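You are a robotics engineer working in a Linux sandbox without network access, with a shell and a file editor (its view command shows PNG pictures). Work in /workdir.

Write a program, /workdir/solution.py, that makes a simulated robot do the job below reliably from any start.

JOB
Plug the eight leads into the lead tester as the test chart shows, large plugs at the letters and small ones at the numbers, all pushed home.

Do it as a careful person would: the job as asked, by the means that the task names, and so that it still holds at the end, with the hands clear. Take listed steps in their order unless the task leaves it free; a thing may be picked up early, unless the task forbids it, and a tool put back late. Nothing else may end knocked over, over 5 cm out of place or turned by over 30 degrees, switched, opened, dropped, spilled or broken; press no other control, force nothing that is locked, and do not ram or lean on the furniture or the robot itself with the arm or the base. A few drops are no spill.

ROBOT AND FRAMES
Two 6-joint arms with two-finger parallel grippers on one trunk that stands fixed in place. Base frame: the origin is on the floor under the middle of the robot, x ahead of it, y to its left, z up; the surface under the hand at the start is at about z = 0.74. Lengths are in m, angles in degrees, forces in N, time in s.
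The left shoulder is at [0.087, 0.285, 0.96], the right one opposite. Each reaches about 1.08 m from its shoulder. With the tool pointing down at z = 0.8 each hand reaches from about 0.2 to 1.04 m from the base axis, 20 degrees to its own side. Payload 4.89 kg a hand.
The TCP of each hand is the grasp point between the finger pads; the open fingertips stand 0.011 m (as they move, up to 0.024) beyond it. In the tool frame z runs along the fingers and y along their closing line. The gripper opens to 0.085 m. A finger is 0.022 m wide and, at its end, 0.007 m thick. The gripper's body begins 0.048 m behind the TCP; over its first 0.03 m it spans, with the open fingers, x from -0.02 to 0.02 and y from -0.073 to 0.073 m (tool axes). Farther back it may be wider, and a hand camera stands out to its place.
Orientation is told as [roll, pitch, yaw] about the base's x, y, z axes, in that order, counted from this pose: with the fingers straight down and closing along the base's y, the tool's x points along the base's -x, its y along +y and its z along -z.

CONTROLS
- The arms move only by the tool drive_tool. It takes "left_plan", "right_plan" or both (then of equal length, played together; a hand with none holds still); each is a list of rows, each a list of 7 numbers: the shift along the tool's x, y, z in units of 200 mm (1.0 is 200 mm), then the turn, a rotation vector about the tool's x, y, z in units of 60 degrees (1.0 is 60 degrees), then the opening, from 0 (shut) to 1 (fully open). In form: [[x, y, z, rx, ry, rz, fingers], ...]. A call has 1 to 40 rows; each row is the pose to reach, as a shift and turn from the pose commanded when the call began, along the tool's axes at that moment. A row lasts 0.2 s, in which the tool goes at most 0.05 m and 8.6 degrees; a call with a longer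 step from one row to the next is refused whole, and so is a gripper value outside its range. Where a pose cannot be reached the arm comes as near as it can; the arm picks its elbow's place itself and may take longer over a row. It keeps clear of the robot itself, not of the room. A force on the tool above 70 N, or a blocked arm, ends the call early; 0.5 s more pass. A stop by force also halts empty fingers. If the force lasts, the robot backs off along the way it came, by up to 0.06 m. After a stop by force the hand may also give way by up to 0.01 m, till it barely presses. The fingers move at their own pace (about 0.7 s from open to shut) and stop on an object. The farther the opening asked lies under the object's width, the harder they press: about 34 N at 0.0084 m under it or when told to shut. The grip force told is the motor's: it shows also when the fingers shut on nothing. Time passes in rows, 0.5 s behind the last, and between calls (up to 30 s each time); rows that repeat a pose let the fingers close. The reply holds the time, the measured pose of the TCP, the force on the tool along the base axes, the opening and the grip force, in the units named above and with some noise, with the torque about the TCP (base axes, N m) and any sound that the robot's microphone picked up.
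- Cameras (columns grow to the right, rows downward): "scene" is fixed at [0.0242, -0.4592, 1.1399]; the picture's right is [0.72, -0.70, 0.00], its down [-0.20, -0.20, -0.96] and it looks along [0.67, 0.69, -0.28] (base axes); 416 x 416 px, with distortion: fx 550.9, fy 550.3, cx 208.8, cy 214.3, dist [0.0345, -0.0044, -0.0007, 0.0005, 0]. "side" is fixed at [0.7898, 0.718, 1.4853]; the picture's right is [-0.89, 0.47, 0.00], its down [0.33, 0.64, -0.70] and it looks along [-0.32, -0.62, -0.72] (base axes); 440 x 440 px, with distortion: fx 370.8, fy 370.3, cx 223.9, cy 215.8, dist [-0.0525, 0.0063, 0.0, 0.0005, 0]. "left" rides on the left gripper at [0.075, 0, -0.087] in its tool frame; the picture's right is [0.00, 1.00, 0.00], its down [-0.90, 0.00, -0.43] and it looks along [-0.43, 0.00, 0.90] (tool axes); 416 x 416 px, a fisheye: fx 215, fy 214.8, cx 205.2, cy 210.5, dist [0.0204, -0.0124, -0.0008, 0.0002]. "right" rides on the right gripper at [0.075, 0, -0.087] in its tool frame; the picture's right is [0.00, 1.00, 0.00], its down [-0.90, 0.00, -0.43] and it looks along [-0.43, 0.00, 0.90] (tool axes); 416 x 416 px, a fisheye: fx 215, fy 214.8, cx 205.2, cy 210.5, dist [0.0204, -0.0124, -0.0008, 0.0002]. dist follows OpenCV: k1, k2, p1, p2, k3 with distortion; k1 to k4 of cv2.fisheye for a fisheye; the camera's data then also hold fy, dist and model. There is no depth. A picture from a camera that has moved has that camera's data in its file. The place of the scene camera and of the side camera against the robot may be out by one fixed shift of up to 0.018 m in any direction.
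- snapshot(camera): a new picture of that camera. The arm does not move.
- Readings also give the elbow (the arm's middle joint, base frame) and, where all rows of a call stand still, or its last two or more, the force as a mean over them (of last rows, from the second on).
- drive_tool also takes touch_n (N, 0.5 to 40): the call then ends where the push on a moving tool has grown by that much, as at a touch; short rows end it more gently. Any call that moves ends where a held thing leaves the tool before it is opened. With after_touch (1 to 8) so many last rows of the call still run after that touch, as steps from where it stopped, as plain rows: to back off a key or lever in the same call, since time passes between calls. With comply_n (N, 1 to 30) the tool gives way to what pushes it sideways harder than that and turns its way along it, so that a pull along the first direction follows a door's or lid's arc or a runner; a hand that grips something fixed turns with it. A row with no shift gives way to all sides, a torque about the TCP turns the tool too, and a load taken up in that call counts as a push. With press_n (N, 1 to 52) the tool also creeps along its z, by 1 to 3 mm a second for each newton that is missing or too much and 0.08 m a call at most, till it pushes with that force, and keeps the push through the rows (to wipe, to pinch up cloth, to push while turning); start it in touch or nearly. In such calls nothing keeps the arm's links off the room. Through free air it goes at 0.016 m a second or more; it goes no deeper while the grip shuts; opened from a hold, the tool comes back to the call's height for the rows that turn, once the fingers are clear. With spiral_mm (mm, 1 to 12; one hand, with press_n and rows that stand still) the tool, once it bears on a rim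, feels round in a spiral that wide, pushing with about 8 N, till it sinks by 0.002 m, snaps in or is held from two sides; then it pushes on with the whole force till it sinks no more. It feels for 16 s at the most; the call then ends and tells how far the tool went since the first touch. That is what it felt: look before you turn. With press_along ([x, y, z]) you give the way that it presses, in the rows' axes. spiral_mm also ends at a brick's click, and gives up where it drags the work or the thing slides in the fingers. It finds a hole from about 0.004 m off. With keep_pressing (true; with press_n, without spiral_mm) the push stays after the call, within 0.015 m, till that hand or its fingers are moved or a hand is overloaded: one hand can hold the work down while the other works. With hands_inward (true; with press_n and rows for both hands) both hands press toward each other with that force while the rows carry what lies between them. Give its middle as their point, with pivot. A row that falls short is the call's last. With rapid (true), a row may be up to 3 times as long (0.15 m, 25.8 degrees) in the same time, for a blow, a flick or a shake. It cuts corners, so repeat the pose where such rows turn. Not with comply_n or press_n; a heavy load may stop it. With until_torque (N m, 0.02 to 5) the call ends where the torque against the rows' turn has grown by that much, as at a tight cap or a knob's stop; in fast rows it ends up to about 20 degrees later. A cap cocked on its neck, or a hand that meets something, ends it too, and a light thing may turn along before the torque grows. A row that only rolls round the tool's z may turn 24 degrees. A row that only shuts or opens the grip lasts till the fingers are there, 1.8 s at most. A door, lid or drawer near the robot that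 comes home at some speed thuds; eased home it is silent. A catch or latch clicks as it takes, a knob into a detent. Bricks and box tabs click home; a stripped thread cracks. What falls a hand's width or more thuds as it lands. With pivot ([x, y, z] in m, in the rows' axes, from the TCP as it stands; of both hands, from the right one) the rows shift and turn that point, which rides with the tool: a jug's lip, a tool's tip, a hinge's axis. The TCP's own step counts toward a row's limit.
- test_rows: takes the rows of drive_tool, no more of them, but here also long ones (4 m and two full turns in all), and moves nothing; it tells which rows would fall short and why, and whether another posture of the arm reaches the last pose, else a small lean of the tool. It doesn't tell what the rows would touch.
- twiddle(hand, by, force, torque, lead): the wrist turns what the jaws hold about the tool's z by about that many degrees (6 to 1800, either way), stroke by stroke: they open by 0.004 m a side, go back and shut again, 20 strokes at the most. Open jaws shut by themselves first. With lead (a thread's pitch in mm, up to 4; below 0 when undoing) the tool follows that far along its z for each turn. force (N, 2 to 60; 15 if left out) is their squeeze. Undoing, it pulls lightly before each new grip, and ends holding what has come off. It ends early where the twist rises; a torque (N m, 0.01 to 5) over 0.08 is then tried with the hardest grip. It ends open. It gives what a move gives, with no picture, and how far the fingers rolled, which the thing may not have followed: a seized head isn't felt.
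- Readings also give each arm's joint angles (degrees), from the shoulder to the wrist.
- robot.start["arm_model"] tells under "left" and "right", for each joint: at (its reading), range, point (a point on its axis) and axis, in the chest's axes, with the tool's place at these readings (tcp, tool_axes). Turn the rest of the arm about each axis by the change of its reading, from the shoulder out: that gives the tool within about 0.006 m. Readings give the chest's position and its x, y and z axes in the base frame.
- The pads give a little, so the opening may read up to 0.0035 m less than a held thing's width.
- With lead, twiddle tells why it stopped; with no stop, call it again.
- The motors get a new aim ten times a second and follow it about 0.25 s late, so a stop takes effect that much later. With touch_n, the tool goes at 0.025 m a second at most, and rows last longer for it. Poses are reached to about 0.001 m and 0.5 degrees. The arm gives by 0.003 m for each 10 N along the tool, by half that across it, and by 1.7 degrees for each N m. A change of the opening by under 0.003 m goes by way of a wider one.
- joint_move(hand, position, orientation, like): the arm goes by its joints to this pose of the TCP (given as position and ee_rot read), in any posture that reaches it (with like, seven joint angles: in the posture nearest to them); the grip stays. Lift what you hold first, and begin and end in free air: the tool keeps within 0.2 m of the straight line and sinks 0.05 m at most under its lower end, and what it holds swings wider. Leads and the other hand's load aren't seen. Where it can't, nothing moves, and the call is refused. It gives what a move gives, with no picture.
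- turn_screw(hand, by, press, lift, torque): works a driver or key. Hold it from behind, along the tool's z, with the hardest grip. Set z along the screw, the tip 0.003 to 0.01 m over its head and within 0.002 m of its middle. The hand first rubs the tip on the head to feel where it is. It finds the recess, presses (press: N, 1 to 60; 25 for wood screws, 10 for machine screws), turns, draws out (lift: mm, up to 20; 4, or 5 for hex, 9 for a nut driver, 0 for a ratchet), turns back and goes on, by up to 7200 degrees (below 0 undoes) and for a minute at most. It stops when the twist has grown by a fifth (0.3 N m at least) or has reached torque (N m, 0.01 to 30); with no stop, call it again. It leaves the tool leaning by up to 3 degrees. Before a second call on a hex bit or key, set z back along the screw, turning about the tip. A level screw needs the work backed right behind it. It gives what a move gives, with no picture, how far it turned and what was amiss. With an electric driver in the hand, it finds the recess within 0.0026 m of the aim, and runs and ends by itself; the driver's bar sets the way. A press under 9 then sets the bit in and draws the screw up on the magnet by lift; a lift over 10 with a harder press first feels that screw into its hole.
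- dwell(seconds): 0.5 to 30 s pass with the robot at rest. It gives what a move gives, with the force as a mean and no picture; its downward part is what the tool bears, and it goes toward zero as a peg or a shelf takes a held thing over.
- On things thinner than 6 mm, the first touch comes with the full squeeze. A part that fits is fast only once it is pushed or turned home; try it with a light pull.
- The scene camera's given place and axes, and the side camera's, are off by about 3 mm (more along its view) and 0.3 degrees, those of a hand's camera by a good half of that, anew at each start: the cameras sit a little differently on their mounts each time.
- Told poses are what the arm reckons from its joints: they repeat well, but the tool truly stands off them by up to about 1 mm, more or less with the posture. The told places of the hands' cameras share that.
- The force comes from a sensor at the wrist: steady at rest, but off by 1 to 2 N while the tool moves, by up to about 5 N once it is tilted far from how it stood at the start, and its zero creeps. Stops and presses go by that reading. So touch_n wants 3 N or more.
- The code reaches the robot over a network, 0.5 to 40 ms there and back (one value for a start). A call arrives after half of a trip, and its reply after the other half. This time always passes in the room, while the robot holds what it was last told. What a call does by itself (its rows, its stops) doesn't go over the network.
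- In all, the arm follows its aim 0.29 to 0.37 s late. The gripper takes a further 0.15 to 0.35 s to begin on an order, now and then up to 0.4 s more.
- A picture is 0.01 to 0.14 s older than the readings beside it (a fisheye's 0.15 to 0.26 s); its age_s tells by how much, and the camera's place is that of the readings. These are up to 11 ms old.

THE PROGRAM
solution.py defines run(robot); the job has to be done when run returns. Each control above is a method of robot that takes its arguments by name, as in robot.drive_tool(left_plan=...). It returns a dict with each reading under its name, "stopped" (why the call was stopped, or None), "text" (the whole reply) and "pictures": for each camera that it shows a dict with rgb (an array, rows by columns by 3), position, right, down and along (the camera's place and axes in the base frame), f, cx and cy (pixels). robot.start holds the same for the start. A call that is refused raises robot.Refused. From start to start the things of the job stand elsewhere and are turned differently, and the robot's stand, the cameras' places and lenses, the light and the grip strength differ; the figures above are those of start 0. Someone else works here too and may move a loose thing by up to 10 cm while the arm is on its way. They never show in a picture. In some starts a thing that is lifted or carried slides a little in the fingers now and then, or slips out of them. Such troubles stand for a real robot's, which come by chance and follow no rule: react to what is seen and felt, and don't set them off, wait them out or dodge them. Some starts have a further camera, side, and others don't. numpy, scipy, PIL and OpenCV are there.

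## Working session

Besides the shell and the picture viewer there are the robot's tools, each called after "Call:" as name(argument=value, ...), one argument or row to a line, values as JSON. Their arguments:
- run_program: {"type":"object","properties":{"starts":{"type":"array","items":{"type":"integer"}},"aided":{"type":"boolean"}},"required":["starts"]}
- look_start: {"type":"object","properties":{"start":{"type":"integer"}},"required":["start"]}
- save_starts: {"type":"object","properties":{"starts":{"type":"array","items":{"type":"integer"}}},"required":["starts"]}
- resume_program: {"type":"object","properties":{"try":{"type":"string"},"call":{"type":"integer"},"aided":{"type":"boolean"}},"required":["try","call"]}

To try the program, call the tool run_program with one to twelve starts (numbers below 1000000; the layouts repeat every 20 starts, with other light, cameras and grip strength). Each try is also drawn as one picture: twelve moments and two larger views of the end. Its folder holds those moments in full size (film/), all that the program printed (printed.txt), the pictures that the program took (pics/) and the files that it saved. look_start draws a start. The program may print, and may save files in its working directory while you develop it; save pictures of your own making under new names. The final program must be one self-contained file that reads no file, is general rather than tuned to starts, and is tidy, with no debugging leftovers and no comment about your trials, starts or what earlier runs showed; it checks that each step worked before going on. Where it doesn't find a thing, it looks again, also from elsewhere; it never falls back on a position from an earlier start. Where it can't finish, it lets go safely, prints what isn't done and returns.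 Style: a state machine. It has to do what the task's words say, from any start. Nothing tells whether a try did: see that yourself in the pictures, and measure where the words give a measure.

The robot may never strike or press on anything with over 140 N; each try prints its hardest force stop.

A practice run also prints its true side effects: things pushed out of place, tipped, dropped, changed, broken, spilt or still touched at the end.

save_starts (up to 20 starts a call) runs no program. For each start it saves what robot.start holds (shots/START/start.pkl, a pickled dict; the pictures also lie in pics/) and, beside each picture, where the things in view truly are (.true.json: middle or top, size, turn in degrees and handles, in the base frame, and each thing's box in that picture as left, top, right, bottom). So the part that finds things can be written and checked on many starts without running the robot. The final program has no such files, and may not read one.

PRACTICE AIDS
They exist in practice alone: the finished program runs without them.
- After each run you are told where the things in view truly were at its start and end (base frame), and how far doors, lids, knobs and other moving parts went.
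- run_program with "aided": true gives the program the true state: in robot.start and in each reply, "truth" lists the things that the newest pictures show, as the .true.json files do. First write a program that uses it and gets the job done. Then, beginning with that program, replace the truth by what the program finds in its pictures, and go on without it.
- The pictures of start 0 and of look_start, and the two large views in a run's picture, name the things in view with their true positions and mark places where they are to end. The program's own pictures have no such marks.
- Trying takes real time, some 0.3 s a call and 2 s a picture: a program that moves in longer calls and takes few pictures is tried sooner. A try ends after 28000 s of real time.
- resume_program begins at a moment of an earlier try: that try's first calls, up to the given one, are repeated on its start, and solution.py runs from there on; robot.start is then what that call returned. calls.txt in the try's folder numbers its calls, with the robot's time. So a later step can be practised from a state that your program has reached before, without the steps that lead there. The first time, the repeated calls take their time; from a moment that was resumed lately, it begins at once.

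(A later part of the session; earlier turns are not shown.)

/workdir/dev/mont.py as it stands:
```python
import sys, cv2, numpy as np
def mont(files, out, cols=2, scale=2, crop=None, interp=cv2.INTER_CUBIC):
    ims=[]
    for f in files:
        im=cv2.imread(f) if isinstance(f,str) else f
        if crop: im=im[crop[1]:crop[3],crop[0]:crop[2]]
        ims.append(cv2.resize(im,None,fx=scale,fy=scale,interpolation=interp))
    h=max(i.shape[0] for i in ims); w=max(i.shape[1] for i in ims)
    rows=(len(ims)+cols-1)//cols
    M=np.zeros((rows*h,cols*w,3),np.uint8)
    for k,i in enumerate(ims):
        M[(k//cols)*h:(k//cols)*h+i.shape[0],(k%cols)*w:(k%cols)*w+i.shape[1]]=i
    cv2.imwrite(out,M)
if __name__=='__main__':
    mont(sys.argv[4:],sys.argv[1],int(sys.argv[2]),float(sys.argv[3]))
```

Call:
run_program(
  starts=[78,79,94,95,97,92],
)

```text
start 78: the program ran to its end; ended at 868 s after 384 calls; force stops 0; side effects: none; picture: runs/024_start78/film.png
truly, at the start (base frame, m): red test lead middle [0.434, 0.264, 0.743]; red lead large plug middle [0.535, 0.282, 0.747], turned -86.0 degrees; red lead small plug middle [0.488, 0.249, 0.746], turned -86.0 degrees; orange test lead middle [0.513, -0.15, 0.743]; orange lead large plug middle [0.606, -0.106, 0.747], turned -71.0 degrees; orange lead small plug middle [0.569, -0.151, 0.746], turned -71.0 degrees; yellow test lead middle [0.527, 0.138, 0.743]; yellow lead large plug middle [0.622, 0.102, 0.747], turned -117.0 degrees; yellow lead small plug middle [0.565, 0.097, 0.746], turned -117.0 degrees; green test lead middle [0.527, -0.008, 0.743]; green lead large plug middle [0.628, -0.014, 0.747], turned -115.0 degrees; green lead small plug middle [0.57, -0.02, 0.746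], turned -115.0 degrees; blue test lead middle [0.398, 0.362, 0.743]; blue lead large plug middle [0.5, 0.357, 0.747], turned -99.0 degrees; blue lead small plug middle [0.447, 0.335, 0.746], turned -99.0 degrees; purple test lead middle [0.408, 0.007, 0.743]
truly, at the end (base frame, m): red test lead middle [0.659, 0.217, 0.775]; red lead large plug middle [0.689, 0.148, 0.761], turned -99.0 degrees; red lead small plug middle [0.733, 0.219, 0.808], turned -97.0 degrees; orange test lead middle [0.644, 0.103, 0.784]; orange lead large plug middle [0.675, 0.035, 0.761], turned -98.0 degrees; orange lead small plug middle [0.719, 0.105, 0.807], turned -96.0 degrees; yellow test lead middle [0.638, 0.18, 0.791]; yellow lead large plug middle [0.699, 0.223, 0.761], turned -97.0 degrees; yellow lead small plug middle [0.724, 0.143, 0.808], turned -97.0 degrees; green test lead middle [0.627, -0.012, 0.799]; green lead large plug middle [0.666, -0.041, 0.761], turned -99.0 degrees; green lead small plug middle [0.71, 0.03, 0.807], turned -96.0 degrees; blue test lead middle [0.641, 0.182, 0.8]; blue lead large plug middle [0.694, 0.186, 0.761], turned -99.0 degrees; blue lead small plug middle [0.729, 0.18, 0.807], turned -95.0 degrees; purple test lead middle [0.619, 0.007, 0.79]
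16 
Rl l -183 170 7 | 11 0 -1 0.97 w 0.02  lane -32 0.2 c0.5 -> -216 136 [ -0.2 -0.2 1.1 snap ] 
Yl l -73 3 8 | -20 0 -2 0.97 w 0.02  lane -40 0.155 c0.8 -> -171 207 [ 0.5 -0.3 0.4 snap ] 
Kl l -208 67 7 | -2 -2 -1 0.97 w 0.02  lane -8 0.2 c0.0 -> -231 23 [ 0.4 -0.1 1.1 snap ] 
Ul l -181 -77 8 | 17 -1 0 0.97 w 0.02  lane -8 0.155 c0.5 -> -187 -22 [ 1.0 0.1 0.5 snap ] 
Gl l -54 -111 7 | -18 -1 -2 0.97 w 0.02  lane 16 0.2 c0.2 -> -218 -205 [ 1.0 -0.5 0.7 snap ] 
Ol l -63 -205 7 | 26 0 -1 0.97 w 0.02  lane 8 0.2 c0.3 -> -225 -104 [ 1.2 0.2 0.8 snap ] 
Bl l -228 241 7 | -2 -1 -1 0.98 w 0.02  lane -8 0.2 c1.1 -> -231 99 [ 0.7 -0.2 1.0 snap ] 
Pl r -15 -268 7 | 43 0 0 0.98 w 0.02  lane 56 0.17 c0.5 -> -121 -239 [ 0.5 0.3 0.9 snap ] 
Ps r -110 -222 6 | -53 -2 -2 0.97 w 0.0148  [ 2.5 0.2 0.5 snap ] 
Bs l -237 107 6 | -141 -1 -2 0.99 w 0.0148  [ 0.7 0.3 1.4 snap ] 
Os l -223 -98 6 | -118 0 -1 0.99 w 0.0152  [ 2.3 -0.3 1.1 snap ] 
Gs l -214 -208 6 | -143 -2 -1 0.98 w 0.0152  [ 1.8 -0.3 0.4 snap ] 
Us l -184 -38 5 | -108 -2 0 0.99 w 0.0152  [ 0.3 0.3 0.7 snap ] 
Ks l -229 35 5 | -138 -3 -1 0.99 w 0.0148  [ 1.7 -0.3 0.6 snap ] 
Ys l -188 198 6 | -145 0 -1 0.98 w 0.0148  [ 1.5 0.1 0.6 snap ] 
Rs l -215 162 5 | -175 0 -1 0.99 w 0.0148  [ 0.9 -0.2 1.3 snap ] 
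All plugs are home.

start 79: the program ran to its end; ended at 799 s after 379 calls; force stops 0; side effects: none; picture: runs/024_start79/film.png
truly, at the start (base frame, m): red test lead middle [0.507, 0.303, 0.743]; red lead large plug middle [0.592, 0.361, 0.747], turned -62.0 degrees; red lead small plug middle [0.563, 0.312, 0.746], turned -62.0 degrees; orange test lead middle [0.535, -0.087, 0.743]; orange lead large plug middle [0.628, -0.13, 0.747], turned -121.0 degrees; orange lead small plug middle [0.57, -0.13, 0.746], turned -121.0 degrees; yellow test lead middle [0.417, 0.166, 0.743]; yellow lead large plug middle [0.517, 0.187, 0.747], turned -85.0 degrees; yellow lead small plug middle [0.472, 0.153, 0.746], turned -85.0 degrees; green test lead middle [0.365, 0.026, 0.743]; green lead large plug middle [0.459, -0.013, 0.747], turned -119.0 degrees; green lead small plug middle [0.402, -0.016, 0.746], turned -119.0 degrees; blue test lead middle [0.421, 0.411, 0.743]; blue lead large plug middle [0.518, 0.377, 0.747], turned -116.0 degrees; blue lead small plug middle [0.46, 0.371, 0.746], turned -116.0 degrees; purple test lead middle [0.348, 0.116, 0.743]
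truly, at the end (base frame, m): red test lead middle [0.521, 0.171, 0.781]; red lead large plug middle [0.579, 0.124, 0.761], turned -74.0 degrees; red lead small plug middle [0.59, 0.207, 0.808], turned -71.0 degrees; orange test lead middle [0.55, 0.052, 0.786]; orange lead large plug middle [0.615, 0.016, 0.761], turned -73.0 degrees; orange lead small plug middle [0.625, 0.098, 0.808], turned -72.0 degrees; yellow test lead middle [0.522, 0.127, 0.79]; yellow lead large plug middle [0.556, 0.196, 0.761], turned -71.0 degrees; yellow lead small plug middle [0.613, 0.134, 0.808], turned -70.0 degrees; green test lead middle [0.574, -0.016, 0.776]; green lead large plug middle [0.638, -0.056, 0.761], turned -74.0 degrees; green lead small plug middle [0.648, 0.026, 0.808], turned -72.0 degrees; blue test lead middle [0.539, 0.141, 0.778]; blue lead large plug middle [0.568, 0.16, 0.761], turned -74.0 degrees; blue lead small plug middle [0.602, 0.17, 0.807], turned -71.0 degrees; purple test lead middle [0.578, -0.034, 0.778]
16 
Gl l -169 -37 8 | -47 -1 -1 0.96 w 0.0199  lane 0 0.185 c1.0 -> -215 -155 [ 1.2 -0.4 1.0 snap ] 
Ul l -143 79 8 | -30 -1 -1 0.98 w 0.0199  lane 0 0.2 c0.0 -> -230 -41 [ 0.7 -0.2 0.1 snap ] 
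Ol l -44 -199 7 | -49 1 -2 0.96 w 0.0199  lane 0 0.2 c0.9 -> -230 -79 [ 1.7 -0.1 0.7 snap ] 
Pl l -187 -231 8 | -33 -1 -2 0.95 w 0.0199  lane 32 0.17 c0.4 -> -168 -196 [ 1.0 -0.1 1.3 snap ] 
Kl l -96 204 7 | 2 -2 0 0.97 w 0.0199  lane -16 0.2 c1.6 -> -230 48 [ 1.2 -0.2 1.1 snap ] 
Yl l -52 136 7 | -12 -1 -1 0.97 w 0.0199  lane -24 0.2 c0.1 -> -225 188 [ 0.2 -0.1 1.2 snap ] 
Rl l 71 279 7 | 10 0 0 0.98 w 0.0199  lane -32 0.17 c1.0 -> -191 120 [ 1.2 -0.1 1.0 snap ] 
Bl l 5 317 7 | -44 0 -1 0.97 w 0.0199  lane -64 0.2 c1.4 -> -155 257 [ 0.5 -0.1 1.2 snap ] 
Bs l -147 271 5 | 147 -1 0 0.99 w 0.0149  [ 1.0 -0.3 0.9 snap ] 
Rs l -198 117 6 | -146 -1 -2 0.99 w 0.0149  [ 1.7 -0.1 0.6 snap ] 
Ys l -207 181 6 | -143 0 -1 0.99 w 0.0151  [ 1.3 -0.5 0.7 snap ] 
Ks l -230 69 6 | -155 -4 -1 0.99 w 0.0149  [ 0.9 -0.8 0.6 snap ] 
Ps l -154 -186 6 | -74 -1 -3 0.97 w 0.0149  [ 1.3 -0.4 1.4 snap ] 
Os l -224 -65 6 | -130 -1 1 0.99 w 0.0149  [ 0.9 -0.1 0.8 snap ] 
Us l -196 -10 5 | -120 -2 1 0.99 w 0.0151  [ 1.5 -0.4 0.4 snap ] 
Gs l -217 -143 6 | -122 -2 -1 0.98 w 0.0151  [ 2.3 -0.3 0.5 snap ] 
All plugs are home.

start 94: the program ran to its end; ended at 838 s after 385 calls; force stops 0; side effects: none; picture: runs/024_start94/film.png
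truly, at the start (base frame, m): red test lead middle [0.474, 0.391, 0.743]; red lead large plug middle [0.572, 0.364, 0.747], turned -112.0 degrees; red lead small plug middle [0.516, 0.354, 0.746], turned -112.0 degrees; orange test lead middle [0.406, -0.047, 0.743]; orange lead large plug middle [0.508, -0.048, 0.747], turned -97.0 degrees; orange lead small plug middle [0.456, -0.072, 0.746], turned -97.0 degrees; yellow test lead middle [0.433, 0.191, 0.743]; yellow lead large plug middle [0.535, 0.192, 0.747], turned -95.0 degrees; yellow lead small plug middle [0.483, 0.167, 0.746], turned -95.0 degrees; green test lead middle [0.463, 0.082, 0.743]; green lead large plug middle [0.566, 0.084, 0.747], turned -101.0 degrees; green lead small plug middle [0.512, 0.063, 0.746], turned -101.0 degrees; blue test lead middle [0.389, 0.474, 0.743]; blue lead large plug middle [0.486, 0.441, 0.747], turned -115.0 degrees; blue lead small plug middle [0.428, 0.435, 0.746], turned -115.0 degrees; purple test lead middle [0.45, 0.121, 0.743]
truly, at the end (base frame, m): red test lead middle [0.631, 0.241, 0.778]; red lead large plug middle [0.661, 0.197, 0.761], turned -100.0 degrees; red lead small plug middle [0.707, 0.266, 0.808], turned -99.0 degrees; orange test lead middle [0.616, 0.154, 0.783]; orange lead large plug middle [0.643, 0.084, 0.761], turned -100.0 degrees; orange lead small plug middle [0.69, 0.153, 0.807], turned -98.0 degrees; yellow test lead middle [0.613, 0.223, 0.795]; yellow lead large plug middle [0.673, 0.271, 0.761], turned -98.0 degrees; yellow lead small plug middle [0.696, 0.191, 0.807], turned -98.0 degrees; green test lead middle [0.596, 0.074, 0.781]; green lead large plug middle [0.632, 0.01, 0.761], turned -101.0 degrees; green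 lead small plug middle [0.678, 0.079, 0.807], turned -100.0 degrees; blue test lead middle [0.634, 0.235, 0.774]; blue lead large plug middle [0.667, 0.235, 0.761], turned -101.0 degrees; blue lead small plug middle [0.702, 0.229, 0.808], turned -99.0 degrees; purple test lead middle [0.587, 0.058, 0.785]
16 
Kl l -179 92 6 | -25 -2 -1 0.97 w 0.02  lane -24 0.2 c0.4 -> -225 74 [ 1.6 0.3 1.3 snap ] 
Rl l -127 209 7 | -13 0 -1 0.97 w 0.02  lane -40 0.2 c0.5 -> -205 160 [ 1.3 0.3 0.5 snap ] 
Bl l -225 271 7 | -17 0 -2 0.96 w 0.02  lane -56 0.2 c0.8 -> -174 239 [ 0.9 0.1 0.5 snap ] 
Yl l -137 33 6 | 4 0 0 0.98 w 0.02  lane -40 0.155 c2.1 -> -171 207 [ 0.8 -0.0 0.8 snap ] 
Ul l -112 -18 7 | 13 -1 -1 0.97 w 0.02  lane -8 0.2 c0.2 -> -231 -15 [ 0.3 0.1 1.3 snap ] 
Gl l -90 -70 7 | -2 -1 -2 0.97 w 0.02  lane 0 0.2 c0.6 -> -230 -155 [ 1.1 -0.1 -0.2 snap ] 
Ol l -126 -209 6 | 2 -1 -1 0.97 w 0.02  lane 0 0.185 c0.4 -> -215 -79 [ 1.1 -0.4 0.7 snap ] 
Pl l 28 -227 7 | -8 -1 -1 0.97 w 0.02  lane 40 0.185 c0.2 -> -165 -222 [ 1.0 0.3 1.3 snap ] 
Ps l -148 -213 5 | -79 -1 0 0.99 w 0.0152  [ 2.4 -0.1 0.6 snap ] 
Os l -208 -71 5 | -118 0 0 0.99 w 0.0152  [ 1.7 -0.2 0.9 snap ] 
Gs l -232 -154 5 | -139 -2 -1 0.99 w 0.0148  [ 1.7 0.2 0.8 snap ] 
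Us l -227 -9 5 | -136 -2 -1 0.99 w 0.0148  [ 2.9 -0.4 0.6 snap ] 
Ys l -173 206 6 | -158 1 -1 0.99 w 0.0152  [ 2.0 0.5 0.3 snap ] 
Bs l -162 250 5 | 163 0 0 0.98 w 0.0152  [ 1.2 0.3 0.4 snap ] 
Rs l -200 170 5 | 182 0 -1 0.99 w 0.0152  [ 0.8 -0.0 0.9 snap ] 
Ks l -222 86 4 | -157 -3 -1 0.98 w 0.0148  [ 2.7 -0.0 0.0 snap ] 
All plugs are home.

start 95: the program ran to its end; ended at 857 s after 389 calls; force stops 0; side effects: none; picture: runs/024_start95/film.png
truly, at the start (base frame, m): red test lead middle [0.501, 0.258, 0.743]; red lead large plug middle [0.597, 0.294, 0.747], turned -75.0 degrees; red lead small plug middle [0.557, 0.253, 0.746], turned -75.0 degrees; orange test lead middle [0.503, -0.124, 0.743]; orange lead large plug middle [0.605, -0.137, 0.747], turned -110.0 degrees; orange lead small plug middle [0.549, -0.148, 0.746], turned -110.0 degrees; yellow test lead middle [0.399, 0.076, 0.743]; yellow lead large plug middle [0.499, 0.098, 0.747], turned -84.0 degrees; yellow lead small plug middle [0.454, 0.063, 0.746], turned -84.0 degrees; green test lead middle [0.419, -0.052, 0.743]; green lead large plug middle [0.514, -0.089, 0.747], turned -117.0 degrees; green lead small plug middle [0.457, -0.093, 0.746], turned -117.0 degrees; blue test lead middle [0.555, 0.362, 0.743]; blue lead large plug middle [0.657, 0.372, 0.747], turned -91.0 degrees; blue lead small plug middle [0.608, 0.343, 0.746], turned -91.0 degrees; purple test lead middle [0.465, -0.009, 0.743]
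truly, at the end (base frame, m): red test lead middle [0.594, 0.175, 0.766]; red lead large plug middle [0.645, 0.124, 0.761], turned -76.0 degrees; red lead small plug middle [0.658, 0.206, 0.808], turned -74.0 degrees; orange test lead middle [0.625, 0.065, 0.78]; orange lead large plug middle [0.676, 0.014, 0.761], turned -76.0 degrees; orange lead small plug middle [0.689, 0.096, 0.807], turned -75.0 degrees; yellow test lead middle [0.602, 0.149, 0.777]; yellow lead large plug middle [0.625, 0.197, 0.761], turned -76.0 degrees; yellow lead small plug middle [0.679, 0.133, 0.807], turned -74.0 degrees; green test lead middle [0.64, -0.009, 0.776]; green lead large plug middle [0.697, -0.059, 0.761], turned -76.0 degrees; green lead small plug middle [0.71, 0.023, 0.807], turned -75.0 degrees; blue test lead middle [0.597, 0.122, 0.783]; blue lead large plug middle [0.635, 0.16, 0.761], turned -76.0 degrees; blue lead small plug middle [0.669, 0.168, 0.808], turned -68.0 degrees; purple test lead middle [0.635, -0.033, 0.787]
16 
Kl r -139 147 7 | -30 -2 -3 0.95 w 0.0199  lane -40 0.2 c0.9 -> -205 122 [ 3.0 0.3 0.4 snap ] 
Rl l -14 235 6 | -1 0 -1 0.97 w 0.0199  lane -56 0.2 c1.1 -> -174 201 [ 1.1 -0.1 0.1 snap ] 
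Yl l -161 71 6 | -10 -1 0 0.98 w 0.0199  lane -64 0.185 c0.8 -> -148 281 [ 1.1 0.8 0.6 snap ] 
Ul l -120 -30 6 | -11 0 0 0.98 w 0.0199  lane -8 0.155 c0.1 -> -187 -22 [ 1.0 -0.1 0.5 snap ] 
Ol l -121 -183 7 | -36 0 -1 0.96 w 0.0199  lane -32 0.2 c1.6 -> -216 22 [ 2.3 0.3 0.9 snap ] 
Gl l -196 -113 7 | -43 -1 -1 0.96 w 0.0199  lane 8 0.155 c0.4 -> -181 -174 [ 2.3 -0.4 0.5 snap ] 
Bl l 65 294 7 | -16 0 -1 0.96 w 0.0199  lane 0 0.155 c0.9 -> -185 73 [ 0.6 0.2 0.8 snap ] 
Pl r -96 -323 8 | -46 -2 -7 0.95 w 0.0199  lane 48 0.2 c0.6 -> -158 -249 [ 3.3 1.1 0.3 snap ] 
Ps r -136 -229 6 | -70 -2 -6 0.97 w 0.0152  [ 3.1 0.7 1.0 snap ] 
Bs r -175 79 8 | -100 3 -5 0.98 w 0.0148  [ 1.2 0.9 1.2 snap ] 
Gs r -196 -188 8 | -101 -3 -6 0.97 w 0.0152  [ 2.0 1.1 0.8 snap ] 
Os l -216 19 6 | -174 1 -1 0.99 w 0.0148  [ 0.1 0.1 0.0 snap ] 
Us l -188 -34 6 | -108 -1 0 0.99 w 0.0148  [ 1.1 -0.1 1.7 snap ] 
Ys l -143 290 6 | 159 1 -2 0.99 w 0.0148  [ 1.4 0.2 0.3 snap ] 
Rs l -164 209 5 | -198 0 -1 0.99 w 0.0152  [ 1.4 0.6 0.8 snap ] 
Ks l -203 134 5 | -179 -2 -1 0.99 w 0.0148  [ 1.4 0.2 0.8 snap ] 
All plugs are home.

start 97: the program ran to its end; ended at 843 s after 387 calls; force stops 0; side effects: none; picture: runs/024_start97/film.png
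truly, at the start (base frame, m): red test lead middle [0.454, 0.247, 0.743]; red lead large plug middle [0.544, 0.296, 0.747], turned -68.0 degrees; red lead small plug middle [0.51, 0.25, 0.746], turned -68.0 degrees; orange test lead middle [0.328, -0.218, 0.743]; orange lead large plug middle [0.428, -0.198, 0.747], turned -85.0 degrees; orange lead small plug middle [0.382, -0.232, 0.746], turned -85.0 degrees; yellow test lead middle [0.377, 0.046, 0.743]; yellow lead large plug middle [0.47, 0.087, 0.747], turned -73.0 degrees; yellow lead small plug middle [0.432, 0.044, 0.746], turned -73.0 degrees; green test lead middle [0.427, -0.071, 0.743]; green lead large plug middle [0.522, -0.032, 0.747], turned -74.0 degrees; green lead small plug middle [0.483, -0.075, 0.746], turned -74.0 degrees; blue test lead middle [0.257, 0.273, 0.743]; blue lead large plug middle [0.359, 0.276, 0.747], turned -95.0 degrees; blue lead small plug middle [0.308, 0.25, 0.746], turned -95.0 degrees; purple test lead middle [0.306, -0.039, 0.743]
truly, at the end (base frame, m): red test lead middle [0.534, 0.118, 0.777]; red lead large plug middle [0.577, 0.057, 0.761], turned -86.0 degrees; red lead small plug middle [0.605, 0.136, 0.807], turned -85.0 degrees; orange test lead middle [0.532, -0.012, 0.794]; orange lead large plug middle [0.587, -0.056, 0.761], turned -86.0 degrees; orange lead small plug middle [0.616, 0.022, 0.808], turned -84.0 degrees; yellow test lead middle [0.521, 0.077, 0.791]; yellow lead large plug middle [0.57, 0.133, 0.761], turned -87.0 degrees; yellow lead small plug middle [0.612, 0.06, 0.808], turned -85.0 degrees; green test lead middle [0.543, -0.077, 0.774]; green lead large plug middle [0.594, -0.132, 0.761], turned -87.0 degrees; green lead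 small plug middle [0.622, -0.054, 0.808], turned -85.0 degrees; blue test lead middle [0.525, 0.106, 0.801]; blue lead large plug middle [0.574, 0.095, 0.761], turned -85.0 degrees; blue lead small plug middle [0.609, 0.098, 0.808], turned -86.0 degrees; purple test lead middle [0.539, -0.096, 0.782]
16 
Yl r -118 97 6 | 13 0 -1 0.96 w 0.02  lane -40 0.2 c1.9 -> -205 236 [ 0.0 -0.6 1.1 snap ] 
Gl r -76 -27 7 | 11 0 -1 0.96 w 0.02  lane -8 0.2 c1.1 -> -231 -129 [ 2.0 -0.4 1.4 snap ] 
Ul r -192 3 7 | 4 0 -1 0.96 w 0.02  lane -8 0.155 c0.1 -> -187 -22 [ 0.5 -0.3 1.0 snap ] 
Ol r -184 -184 7 | 0 0 -1 0.96 w 0.02  lane 40 0.2 c0.7 -> -177 -193 [ 1.0 -0.5 1.0 snap ] 
Kl r -195 171 7 | 30 -2 0 0.97 w 0.02  lane -16 0.2 c0.1 -> -230 48 [ 0.4 -0.6 1.4 snap ] 
Rl l -25 298 7 | 17 0 -1 0.98 w 0.02  lane -32 0.2 c0.3 -> -216 136 [ 1.2 -0.5 0.9 snap ] 
Bl l -212 294 9 | -10 1 -1 0.98 w 0.02  lane -56 0.155 c1.7 -> -149 202 [ -0.0 -0.9 0.4 snap ] 
Pl r -49 -209 7 | 22 0 0 0.97 w 0.02  lane 48 0.2 c0.5 -> -158 -249 [ 1.4 -0.6 1.0 snap ] 
Ps r -116 -210 5 | -56 -1 -2 0.97 w 0.0148  [ 1.0 -0.7 0.1 snap ] 
Bs l -171 200 5 | -166 -1 -1 0.99 w 0.0148  [ 0.3 -0.4 0.7 snap ] 
Rs l -201 159 6 | -171 0 -2 0.99 w 0.0152  [ -0.3 -0.2 0.4 snap ] 
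Ks l -228 60 6 | -147 -2 -1 0.99 w 0.0152  [ 0.1 -0.4 1.3 snap ] 
Os l -168 -168 7 | -85 0 -3 0.98 w 0.0148  [ 0.4 -0.7 0.9 snap ] 
Us l -189 -39 6 | -109 -2 -1 0.99 w 0.0148  [ 1.4 -0.1 1.0 snap ] 
Gs l -229 -122 7 | -138 -1 0 0.98 w 0.0152  [ 0.2 -0.6 1.6 snap ] 
Ys l -199 247 5 | -179 0 0 0.99 w 0.0152  [ 0.8 -0.1 0.9 snap ] 
All plugs are home.

start 92: the program ran to its end; ended at 1175 s after 583 calls; force stops 0; side effects: none; picture: runs/024_start92/film.png
truly, at the start (base frame, m): red test lead middle [0.342, 0.305, 0.743]; red lead large plug middle [0.439, 0.336, 0.747], turned -78.0 degrees; red lead small plug middle [0.397, 0.297, 0.746], turned -78.0 degrees; orange test lead middle [0.41, -0.126, 0.743]; orange lead large plug middle [0.507, -0.094, 0.747], turned -77.0 degrees; orange lead small plug middle [0.465, -0.134, 0.746], turned -78.0 degrees; yellow test lead middle [0.278, 0.151, 0.743]; yellow lead large plug middle [0.38, 0.146, 0.747], turned -100.0 degrees; yellow lead small plug middle [0.327, 0.124, 0.746], turned -100.0 degrees; green test lead middle [0.289, 0.011, 0.743]; green lead large plug middle [0.389, -0.011, 0.747], turned -108.0 degrees; green lead small plug middle [0.333, -0.024, 0.746], turned -108.0 degrees; blue test lead middle [0.284, 0.398, 0.743]; blue lead large plug middle [0.387, 0.394, 0.747], turned -99.0 degrees; blue lead small plug middle [0.334, 0.371, 0.746], turned -99.0 degrees; purple test lead middle [0.314, 0.092, 0.743]
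truly, at the end (base frame, m): red test lead middle [0.427, 0.203, 0.783]; red lead large plug middle [0.485, 0.158, 0.761], turned -71.0 degrees; red lead small plug middle [0.492, 0.241, 0.808], turned -70.0 degrees; orange test lead middle [0.467, 0.103, 0.779]; orange lead large plug middle [0.524, 0.051, 0.761], turned -72.0 degrees; orange lead small plug middle [0.531, 0.134, 0.807], turned -72.0 degrees; yellow test lead middle [0.427, 0.158, 0.791]; yellow lead large plug middle [0.46, 0.229, 0.761], turned -69.0 degrees; yellow lead small plug middle [0.517, 0.169, 0.808], turned -69.0 degrees; green test lead middle [0.488, -0.001, 0.781]; green lead large plug middle [0.55, -0.021, 0.761], turned -69.0 degrees; green lead small plug middle [0.557, 0.062, 0.807], turned -70.0 degrees; blue test lead middle [0.426, 0.169, 0.801]; blue lead large plug middle [0.472, 0.194, 0.761], turned -72.0 degrees; blue lead small plug middle [0.506, 0.205, 0.807], turned -69.0 degrees; purple test lead middle [0.489, 0.006, 0.761]
16 
Gl l -160 -70 7 | -38 -2 -1 0.97 w 0.02  lane -8 0.2 c1.3 -> -231 -129 [ 1.5 0.7 0.4 snap ] 
Ul l -106 5 7 | -34 -2 -2 0.98 w 0.02  lane 32 0.155 c0.9 -> -155 -112 [ 0.9 1.2 0.6 snap ] 
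Kl l -139 154 7 | -34 -2 -3 0.97 w 0.02  lane -56 0.2 c2.6 -> -174 163 [ 0.5 0.7 0.2 snap ] 
Yl l -117 81 7 | -29 0 -1 0.98 w 0.02  lane 0 0.17 c0.9 -> -200 111 [ 1.3 0.6 0.3 snap ] 
Rl l 3 241 7 | -8 0 -1 0.98 w 0.02  lane 0 0.155 c0.2 -> -185 35 [ 0.0 0.7 0.7 snap ] 
Ol l -77 -188 7 | -6 1 -3 0.97 w 0.02  lane 40 0.185 c0.5 -> -165 -184 [ 0.7 0.4 0.6 snap ] 
Bl l -27 312 8 | -28 1 -3 0.97 w 0.02  lane 0 0.2 c2.2 -> -230 73 [ 1.4 0.5 1.5 snap ] 
Pl l -124 -295 8 | -41 -1 -5 0.96 w 0.02  lane 40 0.2 c0.8 -> -177 -231 [ 2.1 0.3 0.8 snap ] 
Ps l -146 -104 7 | -71 0 -1 0.99 w 0.0153  [ 1.9 0.9 0.9 snap ] 
Bs l -198 115 7 | -109 -3 -3 0.97 doubt comb -0.025 
Bs r -203 88 6 | -117 -1 0 0.99 w 0.0153 0.0148 [ 1.0 0.1 0.4 snap ] 
Os r -141 -131 8 | -68 -1 -7 0.99 blocked 5 tug -0.024 0.008 shift  lost 0.008 
Os l -182 -141 7 | -90 2 -2 0.98 w 0.0153  [ 3.0 0.6 0.9 snap ] 
Rs l -181 30 5 | -105 0 -2 0.99 w 0.0153  [ 3.0 1.2 0.7 snap ] 
Ys l -192 137 6 | -115 -1 -2 0.99 w 0.0148  [ 3.1 -0.3 4.6 snap ] 
Ks r -145 196 6 | 149 -2 -1 0.98 w 0.0153  [ 1.5 0.7 1.0 snap ] 
Us unfound 11 l -126 -123 7 | -57 0 -4 0.97 doubt comb -0.025 
Us unfound 11 r -144 -106 6 | -79 -2 -4 0.97 doubt comb 0.045 lost 0.0125 
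Gs r -229 -117 6 | -137 -2 -1 0.99 w 0.0148  [ 2.2 0.9 0.5 snap ] 
Us unfound 5 l -113 -111 16 | -110 50 -13 0.94 doubt comb -0.025 lost 0.0136 
Us unfound 5 r -101 -118 16 | -88 49 13 0.96 doubt comb 0.045 lost 0.0125 
Us unfound 5 l -100 -104 16 | -95 51 9 0.94 doubt comb -0.025 lost 0.0127 
Not done: no plug is home in 8
```

```bash
cd /workdir && cat dev/seq.py dev/lv.py dev/dbg.py; grep -n "^==" runs/024_start92/log.txt | awk '{print $1,$2,$3,$4}' | tail -110 | tr '\n' ';' | cut -c1-4000
```

```text
# seq.py run state[,state] [cols scale] [from to] : montage of the pictures taken in these states
from lv import *
import re
def shots(run):
    st=None; out=[]
    for l in open(f'/workdir/runs/{run}/log.txt'):
        if l.startswith('=='): st=l[3:].strip()
        m=re.match(r'\s+\[(\d+)\] snap',l)
        if m: out.append((int(m.group(1)),st))
    return out
if __name__=='__main__':
    run=sys.argv[1]; sel=sys.argv[2].split(','); cols=int(sys.argv[3]); sc=float(sys.argv[4])
    lo,hi=(int(sys.argv[5]),int(sys.argv[6])) if len(sys.argv)>6 else (0,1e9)
    crop=eval(sys.argv[7]) if len(sys.argv)>7 else (0,0,416,416)
    ims=[]
    for n,st in shots(run):
        if (st.split()[0] in sel or str(n) in sel or sel==['all']) and lo<=n<=hi:
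            im=np.ascontiguousarray(bgr(load(run,n))[crop[1]:crop[3],crop[0]:crop[2]])
            im=cv2.resize(np.uint8(255*(im/255)**0.8),None,fx=sc,fy=sc,interpolation=cv2.INTER_CUBIC)
            cv2.putText(im,f'{n} '+re.sub(r"[(),']",'',st),(3,13),0,0.45,(0,255,255),1,cv2.LINE_AA); ims.append(im)
    print(len(ims)); mont(ims,sys.argv[8] if len(sys.argv)>8 else '/workdir/v/a.png',cols,1)
import sys,pickle,glob,time; sys.path.insert(0,'/workdir/dev')
from mont import mont
DEBUG={}
def dbg(*a): pass
for _f in sorted(glob.glob('/workdir/src/[a-e]_*.py')): exec(compile(open(_f).read(),_f,'exec'))
def load(run,n,mount=None):
    r=pickle.load(open(f'/workdir/runs/{run}/v_{n:04d}.pkl','rb'))
    if mount is None:
        if r.get('hand'): mount=r['hand']['mount'][list(r['pictures'])[0]]
        else: mount=pickle.load(open(f'/workdir/runs/{run}/fit.pkl','rb'))[2]
    v=View(list(r['pictures'].values())[0],mount); v.r=r
    return v
def bgr(v): return np.ascontiguousarray(v.rgb[::-1,::-1,::-1]).astype(np.uint8)
def tester_of(run):
    o,y,_=pickle.load(open(f'/workdir/runs/{run}/fit.pkl','rb')); return Frame(o,turned(y))
def overlay(v,ps,tag,half=60,sc=3):
    im=cv2.resize(np.uint8(255*(v.rgb[...,::-1]/255)**0.8),None,fx=sc,fy=sc,interpolation=cv2.INTER_CUBIC)
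    for p in ps:
        for m,s in zip(*plug_boxes(p.kind)):
            c=(v.project(p.frame.world(m+CORNERS*s))+0.5)*sc
            cv2.polylines(im,[cv2.convexHull(np.int32(c))],True,(0,255,0) if p.lead is not None else (0,0,255),1)
        c=np.int32(v.project(p.pose[:3])*sc); cv2.putText(im,('ROYGBUPK'[p.lead] if p.lead is not None else '?')+f'{p.likeness*100:.0f}',(int(c[0])-14,int(c[1])+4),0,0.42,(0,0,0),1,cv2.LINE_AA)
    bad=min([p for p in ps if p.pose[0]>0.2] or ps,key=lambda p:p.likeness-0.1*bool(p.neighbours)-0.3*(p.lead is not None)); c=np.clip(np.int32(v.project(bad.pose[:3])),half,416-half)*sc
    im=np.ascontiguousarray(im[c[1]-half*sc:c[1]+half*sc,c[0]-half*sc:c[0]+half*sc]); cv2.putText(im,tag,(3,13),0,0.45,(0,255,255),1,cv2.LINE_AA); return im


import pickle as _pk, time as _tm
_log = open('log.txt', 'w', buffering=1)
def dbg(*a): print(*a, file=_log)
class Logged:
    def __init__(self, robot):
        self._r = robot; self.start = robot.start; self.Refused = robot.Refused; self.n = 0; self.last = {}
    def __getattr__(self, name):
        def call(**kw):
            t0 = _tm.time()
            r = getattr(self._r, name)(**kw)
            self.n += 1
            if name == 'snapshot':
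                d = dict(r); d['last'] = self.last; d['hand'] = DEBUG.get('state', lambda: None)()
                _pk.dump(d, open(f'v_{self.n:04d}.pkl', 'wb'))
                dbg(f'  [{self.n}] snap {kw["camera"]}')
            elif 't' in r:
                self.last = {k: v for k, v in r.items() if k not in ('pictures', 'truth', 'text')}
                s = 'left' if 'left_plan' in kw or kw.get('hand') == 'left' or name == 'dwell' else 'right'
                o = {k: v for k, v in kw.items() if not k.endswith('plan')}
                dbg(f"  [{self.n}] t={r['t']} ({_tm.time()-t0:.0f}s) {s[0]} n={len(kw.get(s+'_plan', []))} {o or ''} p={r[s+'_position']} r={r[s+'_ee_rot']} F={r.get(s+'_mean force', r[s+'_ft_force'])} w={r[s+'_width']} {r.get('heard', '')} {r['stopped'] or ''}")
            return r
        return call
DEBUG = {}
765:== carry (6, 'small');767:== present (6, 'small');770:== insert (6, 'small');773:== let_go (6, 'small');776:== choose (6, 'small');777:== find_plug (4, 'small');809:== approach (4, 'small');810:== inspect (4, 'small');816:== comb (4, 'small');824:== let_go (4, 'small');827:== choose (4, 'small');828:== find_plug (4, 'small');851:== approach (4, 'small');853:== inspect (4, 'small');859:== grasp (4, 'small');865:== lift (4, 'small');867:== carry (4, 'small');869:== present (4, 'small');872:== insert (4, 'small');875:== let_go (4, 'small');878:== choose (4, 'small');879:== find_plug (1, 'small');890:== approach (1, 'small');891:== inspect (1, 'small');897:== grasp (1, 'small');901:== tug (1, 'small');911:== let_go (1, 'small');914:== choose (1, 'small');915:== find_plug (1, 'small');926:== approach (1, 'small');928:== inspect (1, 'small');934:== grasp (1, 'small');940:== lift (1, 'small');942:== carry (1, 'small');944:== present (1, 'small');947:==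 insert (1, 'small');950:== let_go (1, 'small');953:== choose (1, 'small');954:== find_plug (0, 'small');973:== approach (0, 'small');974:== inspect (0, 'small');980:== grasp (0, 'small');986:== lift (0, 'small');988:== carry (0, 'small');990:== present (0, 'small');993:== insert (0, 'small');996:== let_go (0, 'small');999:== choose (0, 'small');1000:== find_plug (2, 'small');1020:== approach (2, 'small');1021:== inspect (2, 'small');1027:== grasp (2, 'small');1033:== lift (2, 'small');1035:== carry (2, 'small');1037:== present (2, 'small');1040:== insert (2, 'small');1043:== let_go (2, 'small');1046:== choose (2, 'small');1047:== find_plug (7, 'small');1059:== approach (7, 'small');1061:== inspect (7, 'small');1068:== grasp (7, 'small');1074:== lift (7, 'small');1076:== carry (7, 'small');1078:== present (7, 'small');1081:== insert (7, 'small');1084:== let_go (7, 'small');1087:== choose (7, 'small');1088:== find_plug (5, 'small');1189:== approach (5, 'small');1190:== inspect (5, 'small');1196:== comb (5, 'small');1204:== let_go (5, 'small');1207:== choose (5, 'small');1208:== find_plug (5, 'small');1301:== approach (5, 'small');1303:== inspect (5, 'small');1309:== comb (5, 'small');1316:== let_go (5, 'small');1319:== choose (5, 'small');1320:== find_plug (3, 'small');1331:== approach (3, 'small');1332:== inspect (3, 'small');1338:== grasp (3, 'small');1344:== lift (3, 'small');1346:== carry (3, 'small');1348:== present (3, 'small');1351:== insert (3, 'small');1354:== let_go (3, 'small');1357:== choose (3, 'small');1358:== find_plug (5, 'small');1443:== approach (5, 'small');1444:== inspect (5, 'small');1450:== comb (5, 'small');1457:== let_go (5, 'small');1460:== choose (5, 'small');1461:== find_plug (5, 'small');1539:== approach (5, 'small');1542:== inspect (5, 'small');1548:==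 comb (5, 'small');1555:== let_go (5, 'small');1558:== choose (5, 'small');1559:== find_plug (5, 'small');1641:== approach (5, 'small');1642:== inspect (5, 'small');1648:== comb (5, 'small');1655:== let_go (5, 'small');1658:== choose (5, 'small');1659:== check (5, 'small');1664:== finish (5, 'small');
```

View /workdir/runs/024_start92/film.png

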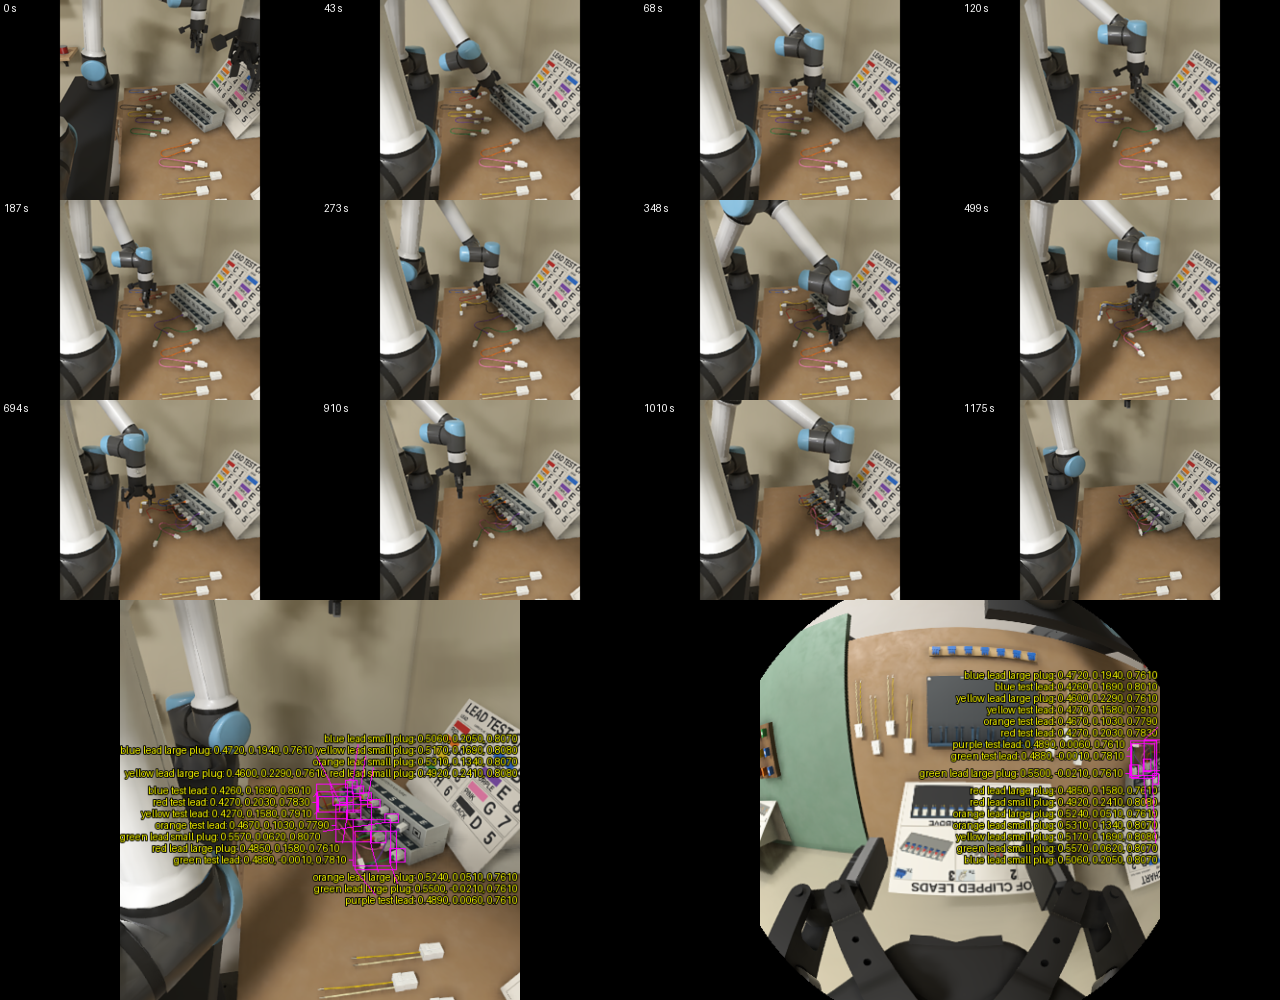

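```bash
cd /workdir && sed -n '777,826p;1088,1110p;1189,1206p;1301,1318p;1443,1459p' runs/024_start92/log.txt | cut -c1-170 | grep -v "try \[" ; cd dev; python seq.py 024_start92 inspect 6 1 250 600 "(100,100,316,316)"
```

```text
== find_plug (4, 'small')
  [240] t=533.4 (2s) l n=8  p=[0.3372, 0.1294, 0.9027] r=[0.0, 0.0, -0.1] F=[-0.74, 0.07, 0.35] w=0.0853  
  [241] snap left
    spot [-223   78] small 0.98 [0.23 0.38 0.65] 4 -123
    spot [-197  114] small 0.98 [0.43 0.47 0.6 ] 4 -109
    spot [-152  176] small 0.98 [0.21 0.29 0.45] 4 158
    spot [-182   31] small 0.99 [0.64 0.22 0.19] 0 -99
    spot [-384   90] large 0.67 [1.12 1.12 1.12] None 67
    spot [-314  137] small 0.64 [0.56 0.53 0.49] None 74
    spot [-345   26] large 0.7 [1.01 1.02 1.02] None 89
    spot [-297  181] small 0.72 [0.99 0.99 0.99] None -111
== approach (4, 'small')
== inspect (4, 'small')
  [242] t=540.0 (4s) l n=14  p=[0.3474, 0.1256, 0.8663] r=[-0.1, -0.2, -89.2] F=[0.12, -0.74, 0.09] w=0.0853  
  [243] snap left
  [244] t=541.8 (2s) l n=5  p=[0.2381, 0.124, 0.8656] r=[-0.1, -0.2, -89.2] F=[-0.75, -0.21, 0.29] w=0.0853  
  [245] snap left
    fit [0.2921 0.1494 0.7467] [-90.  -3.  -3.] 0.973 [0.42 0.44 0.46]
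== comb (4, 'small')
  [246] t=542.8 (1s) l n=1  p=[0.2382, 0.124, 0.8656] r=[-0.1, -0.2, -89.2] F=[-0.13, -0.2, 0.28] w=0.0853  
  [247] t=544.9 (2s) l n=7  p=[0.2916, 0.1743, 0.8015] r=[0.0, 0.0, -89.8] F=[0.13, -0.24, 0.37] w=0.0244  
  [248] t=545.7 (1s) l n=1  p=[0.2924, 0.1739, 0.8018] r=[0.0, 0.0, -89.8] F=[-0.4, 0.3, 0.7] w=0.0244  
  [249] t=548.0 (2s) l n=8 {'touch_n': 4} p=[0.2921, 0.1741, 0.767] r=[0.0, 0.0, -89.8] F=[-0.1, -0.2, 0.5] w=0.0244  
  [250] t=555.2 (16s) l n=33 {'touch_n': 4} p=[0.2917, 0.1494, 0.7669] r=[-0.1, 0.0, -89.8] F=[-1.2, -0.1, 0.6] w=0.0244  
  [251] t=557.1 (5s) l n=1  p=[0.2916, 0.1494, 0.7672] r=[0.0, 0.0, -89.8] F=[-0.62, -0.44, 0.83] w=0.016  
  [252] t=559.4 (9s) l n=9 {'touch_n': 4} p=[0.2923, 0.1782, 0.7672] r=[0.0, 0.1, -89.8] F=[0.0, -0.2, 0.5] w=0.016  stopped in row 9 (left hand): the force on the tool c
== let_go (4, 'small')
  [253] t=560.6 (4s) l n=1  p=[0.2918, 0.1777, 0.7668] r=[0.0, 0.1, -89.7] F=[-0.73, 0.07, 2.31] w=0.0237  
  [254] t=562.5 (3s) l n=6  p=[0.2912, 0.1773, 0.9] r=[0.1, 0.0, -89.8] F=[-0.4, 0.1, -0.4] w=0.0237  
== find_plug (5, 'small')
  [374] t=822.9 (1s) r n=6  p=[0.4159, 0.0323, 0.9029] r=[0.0, 0.1, 0.2] F=[-0.59, 0.38, 0.4] w=0.0853  
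  [375] snap right
    spot [-227 -117] small 0.99 [0.24 0.44 0.26] 3 -137
    spot [-125 -122] small 0.98 [0.79 0.48 0.61] 6 -57
  [376] t=827.5 (3s) r n=17  p=[0.501, -0.6201, 1.2007] r=[0.2, 0.0, 0.2] F=[0.2, 1.2, 0.6] w=0.0853  
  [377] t=830.6 (3s) l n=12  p=[0.5522, 0.3582, 0.9024] r=[0.2, 0.1, 0.0] F=[0.5, -0.32, 0.71] w=0.0853  
  [378] snap left
  [379] t=832.8 (1s) l n=7  p=[0.3921, 0.2781, 0.9033] r=[0.2, 0.1, 0.0] F=[-0.75, -0.09, 0.51] w=0.0853  
  [380] snap left
    spot [-286  209] small 0.68 [0.15 0.14 0.12] 7 80
    spot [-231  356] small 0.69 [1. 1. 1.] None -115
    spot [-261  255] large 0.74 [0.98 0.98 0.98] None -120
  [381] t=835.5 (2s) l n=7  p=[0.4319, 0.0781, 0.902] r=[0.2, 0.2, 0.0] F=[0.07, -0.59, 0.9] w=0.0853  
  [382] snap left
== approach (5, 'small')
== inspect (5, 'small')
  [399] t=861.8 (3s) l n=9  p=[0.4935, -0.021, 0.8676] r=[0.0, 0.4, -37.7] F=[-0.39, -0.09, 0.19] w=0.0853  
  [400] snap left
  [401] t=863.6 (1s) l n=5  p=[0.4252, -0.1082, 0.8654] r=[0.1, 0.4, -37.7] F=[-0.8, 0.03, 0.67] w=0.0853  
  [402] snap left
    fit [ 0.4395 -0.0505  0.747 ] [-37.   0.  -4.] 0.971 [0.84 0.5  0.65]
== comb (5, 'small')
  [403] t=864.6 (1s) l n=1  p=[0.4253, -0.1081, 0.8654] r=[0.0, 0.4, -37.7] F=[-0.51, 0.13, 0.58] w=0.0853  
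  [404] t=866.7 (2s) l n=7  p=[0.4197, -0.0354, 0.802] r=[0.0, 0.4, -37.2] F=[-0.33, 0.44, 0.45] w=0.0239  
  [405] t=867.5 (1s) l n=1  p=[0.4197, -0.0354, 0.8011] r=[0.0, 0.4, -37.2] F=[-0.8, 0.4, 0.6] w=0.0239  
  [406] t=869.8 (2s) l n=8 {'touch_n': 4} p=[0.4201, -0.035, 0.7664] r=[0.0, 0.4, -37.2] F=[-0.1, -0.4, 0.9] w=0.0239  
  [407] t=876.6 (12s) l n=31 {'touch_n': 4} p=[0.4396, -0.0498, 0.7664] r=[0.0, 0.4, -37.2] F=[-0.8, -0.3, 0.4] w=0.0244  
  [408] t=877.9 (2s) l n=1  p=[0.4396, -0.0498, 0.7664] r=[0.0, 0.4, -37.2] F=[-0.64, -0.11, 0.42] w=0.0153  
  [409] t=880.3 (6s) l n=9 {'touch_n': 4} p=[0.4076, -0.0257, 0.7665] r=[0.0, 0.4, -37.2] F=[-0.2, -0.1, 0.7] w=0.0153  
== let_go (5, 'small')
  [410] t=881.6 (2s) l n=1  p=[0.4076, -0.0257, 0.7665] r=[0.0, 0.4, -37.2] F=[-0.27, 0.07, 0.51] w=0.0237  
  [411] t=883.5 (2s) l n=6  p=[0.4082, -0.0258, 0.9004] r=[0.0, 0.3, -37.2] F=[-0.7, 0.2, 0.2] w=0.0237  
== approach (5, 'small')
  [436] t=922.2 (4s) l n=22  p=[0.5003, 0.6193, 1.2035] r=[0.0, 0.2, -0.1] F=[-0.5, 0.3, 0.3] w=0.0853  
== inspect (5, 'small')
  [437] t=926.5 (4s) r n=18  p=[0.4772, -0.0342, 0.8663] r=[-0.3, 0.0, -59.3] F=[0.27, 1.01, 0.75] w=0.0853  
  [438] snap right
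  [439] t=928.2 (1s) r n=5  p=[0.3828, -0.0894, 0.8662] r=[-0.2, 0.0, -59.3] F=[-0.19, 0.37, 0.91] w=0.0853  
  [440] snap right
    fit [ 0.4169 -0.04    0.746 ] [-59.  -2.  -4.] 0.974 [0.72 0.41 0.53]
== comb (5, 'small')
  [441] t=929.3 (1s) r n=1  p=[0.3829, -0.0894, 0.8663] r=[-0.2, 0.0, -59.3] F=[0.21, 0.97, 1.07] w=0.0853  
  [442] t=931.4 (2s) r n=7  p=[0.4395, -0.0796, 0.801] r=[0.1, 0.1, -59.4] F=[-0.03, 0.9, 0.83] w=0.0239  
  [443] t=932.2 (1s) r n=1  p=[0.4395, -0.0782, 0.8022] r=[0.1, 0.1, -59.4] F=[0.0, 1.0, 1.4] w=0.0239  
  [444] t=934.5 (1s) r n=8 {'touch_n': 4} p=[0.44, -0.0776, 0.7667] r=[0.1, 0.1, -59.4] F=[-0.7, 0.9, 1.3] w=0.0239  
  [445] t=942.1 (10s) r n=35 {'touch_n': 4} p=[0.417, -0.0395, 0.7669] r=[0.1, 0.1, -59.4] F=[-0.1, 0.6, 0.7] w=0.0239  
  [446] t=943.3 (2s) r n=1  p=[0.4171, -0.0395, 0.7669] r=[0.1, 0.1, -59.4] F=[-0.04, 0.81, 0.61] w=0.0125  
== let_go (5, 'small')
  [447] t=944.6 (2s) r n=1  p=[0.4171, -0.0395, 0.7669] r=[0.1, 0.1, -59.4] F=[0.08, 0.85, 0.65] w=0.0204  
  [448] t=946.5 (2s) r n=6  p=[0.4169, -0.039, 0.8999] r=[0.1, 0.1, -59.4] F=[0.0, 0.7, 0.7] w=0.0204  
== approach (5, 'small')
== inspect (5, 'small')
  [493] t=1029.2 (3s) l n=14  p=[0.5035, -0.0514, 0.867] r=[-0.2, 0.2, -86.1] F=[0.2, 0.24, 0.13] w=0.0853  
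  [494] snap left
  [495] t=1031.0 (1s) l n=5  p=[0.3937, -0.0588, 0.8663] r=[-0.2, 0.2, -86.1] F=[-0.65, 0.09, 0.19] w=0.0853  
  [496] snap left
    fit [ 0.4477 -0.0348  0.756 ] [-90.  50. -13.] 0.94 [1.13 0.69 0.93]
== comb (5, 'small')
  [497] t=1032.1 (1s) l n=1  p=[0.3939, -0.0588, 0.8662] r=[-0.2, 0.2, -86.1] F=[-0.15, -0.04, 0.4] w=0.0853  
  [498] t=1034.2 (2s) l n=7  p=[0.4477, -0.0104, 0.8015] r=[-0.1, 0.1, -90.3] F=[0.03, 0.15, 0.21] w=0.0237  
  [499] t=1035.0 (1s) l n=1  p=[0.448, -0.0093, 0.8013] r=[-0.1, 0.1, -90.3] F=[-0.5, 0.3, 0.0] w=0.0237  
  [500] t=1037.3 (6s) l n=8 {'touch_n': 4} p=[0.4481, -0.0092, 0.7673] r=[0.0, 0.1, -90.3] F=[1.4, 0.7, 2.4] w=0.0239  
  [501] t=1038.7 (4s) l n=31 {'touch_n': 4} p=[0.4483, -0.0186, 0.7672] r=[0.4, 0.3, -90.0] F=[1.9, 1.2, 3.7] w=0.0244  stopped in row 4 (left hand): the force on the too
  [502] t=1040.1 (5s) l n=1  p=[0.4495, -0.0183, 0.7677] r=[0.3, 0.4, -90.2] F=[3.89, 2.33, 3.97] w=0.0136  
== let_go (5, 'small')
  [503] t=1042.6 (7s) l n=1  p=[0.4509, -0.0166, 0.7682] r=[0.6, 0.5, -90.0] F=[0.16, 0.56, 0.47] w=0.0216  
  [504] t=1044.5 (5s) l n=6  p=[0.4509, -0.018, 0.8995] r=[-0.6, 0.1, -90.4] F=[0.2, 0.0, 0.5] w=0.0216  
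24
```

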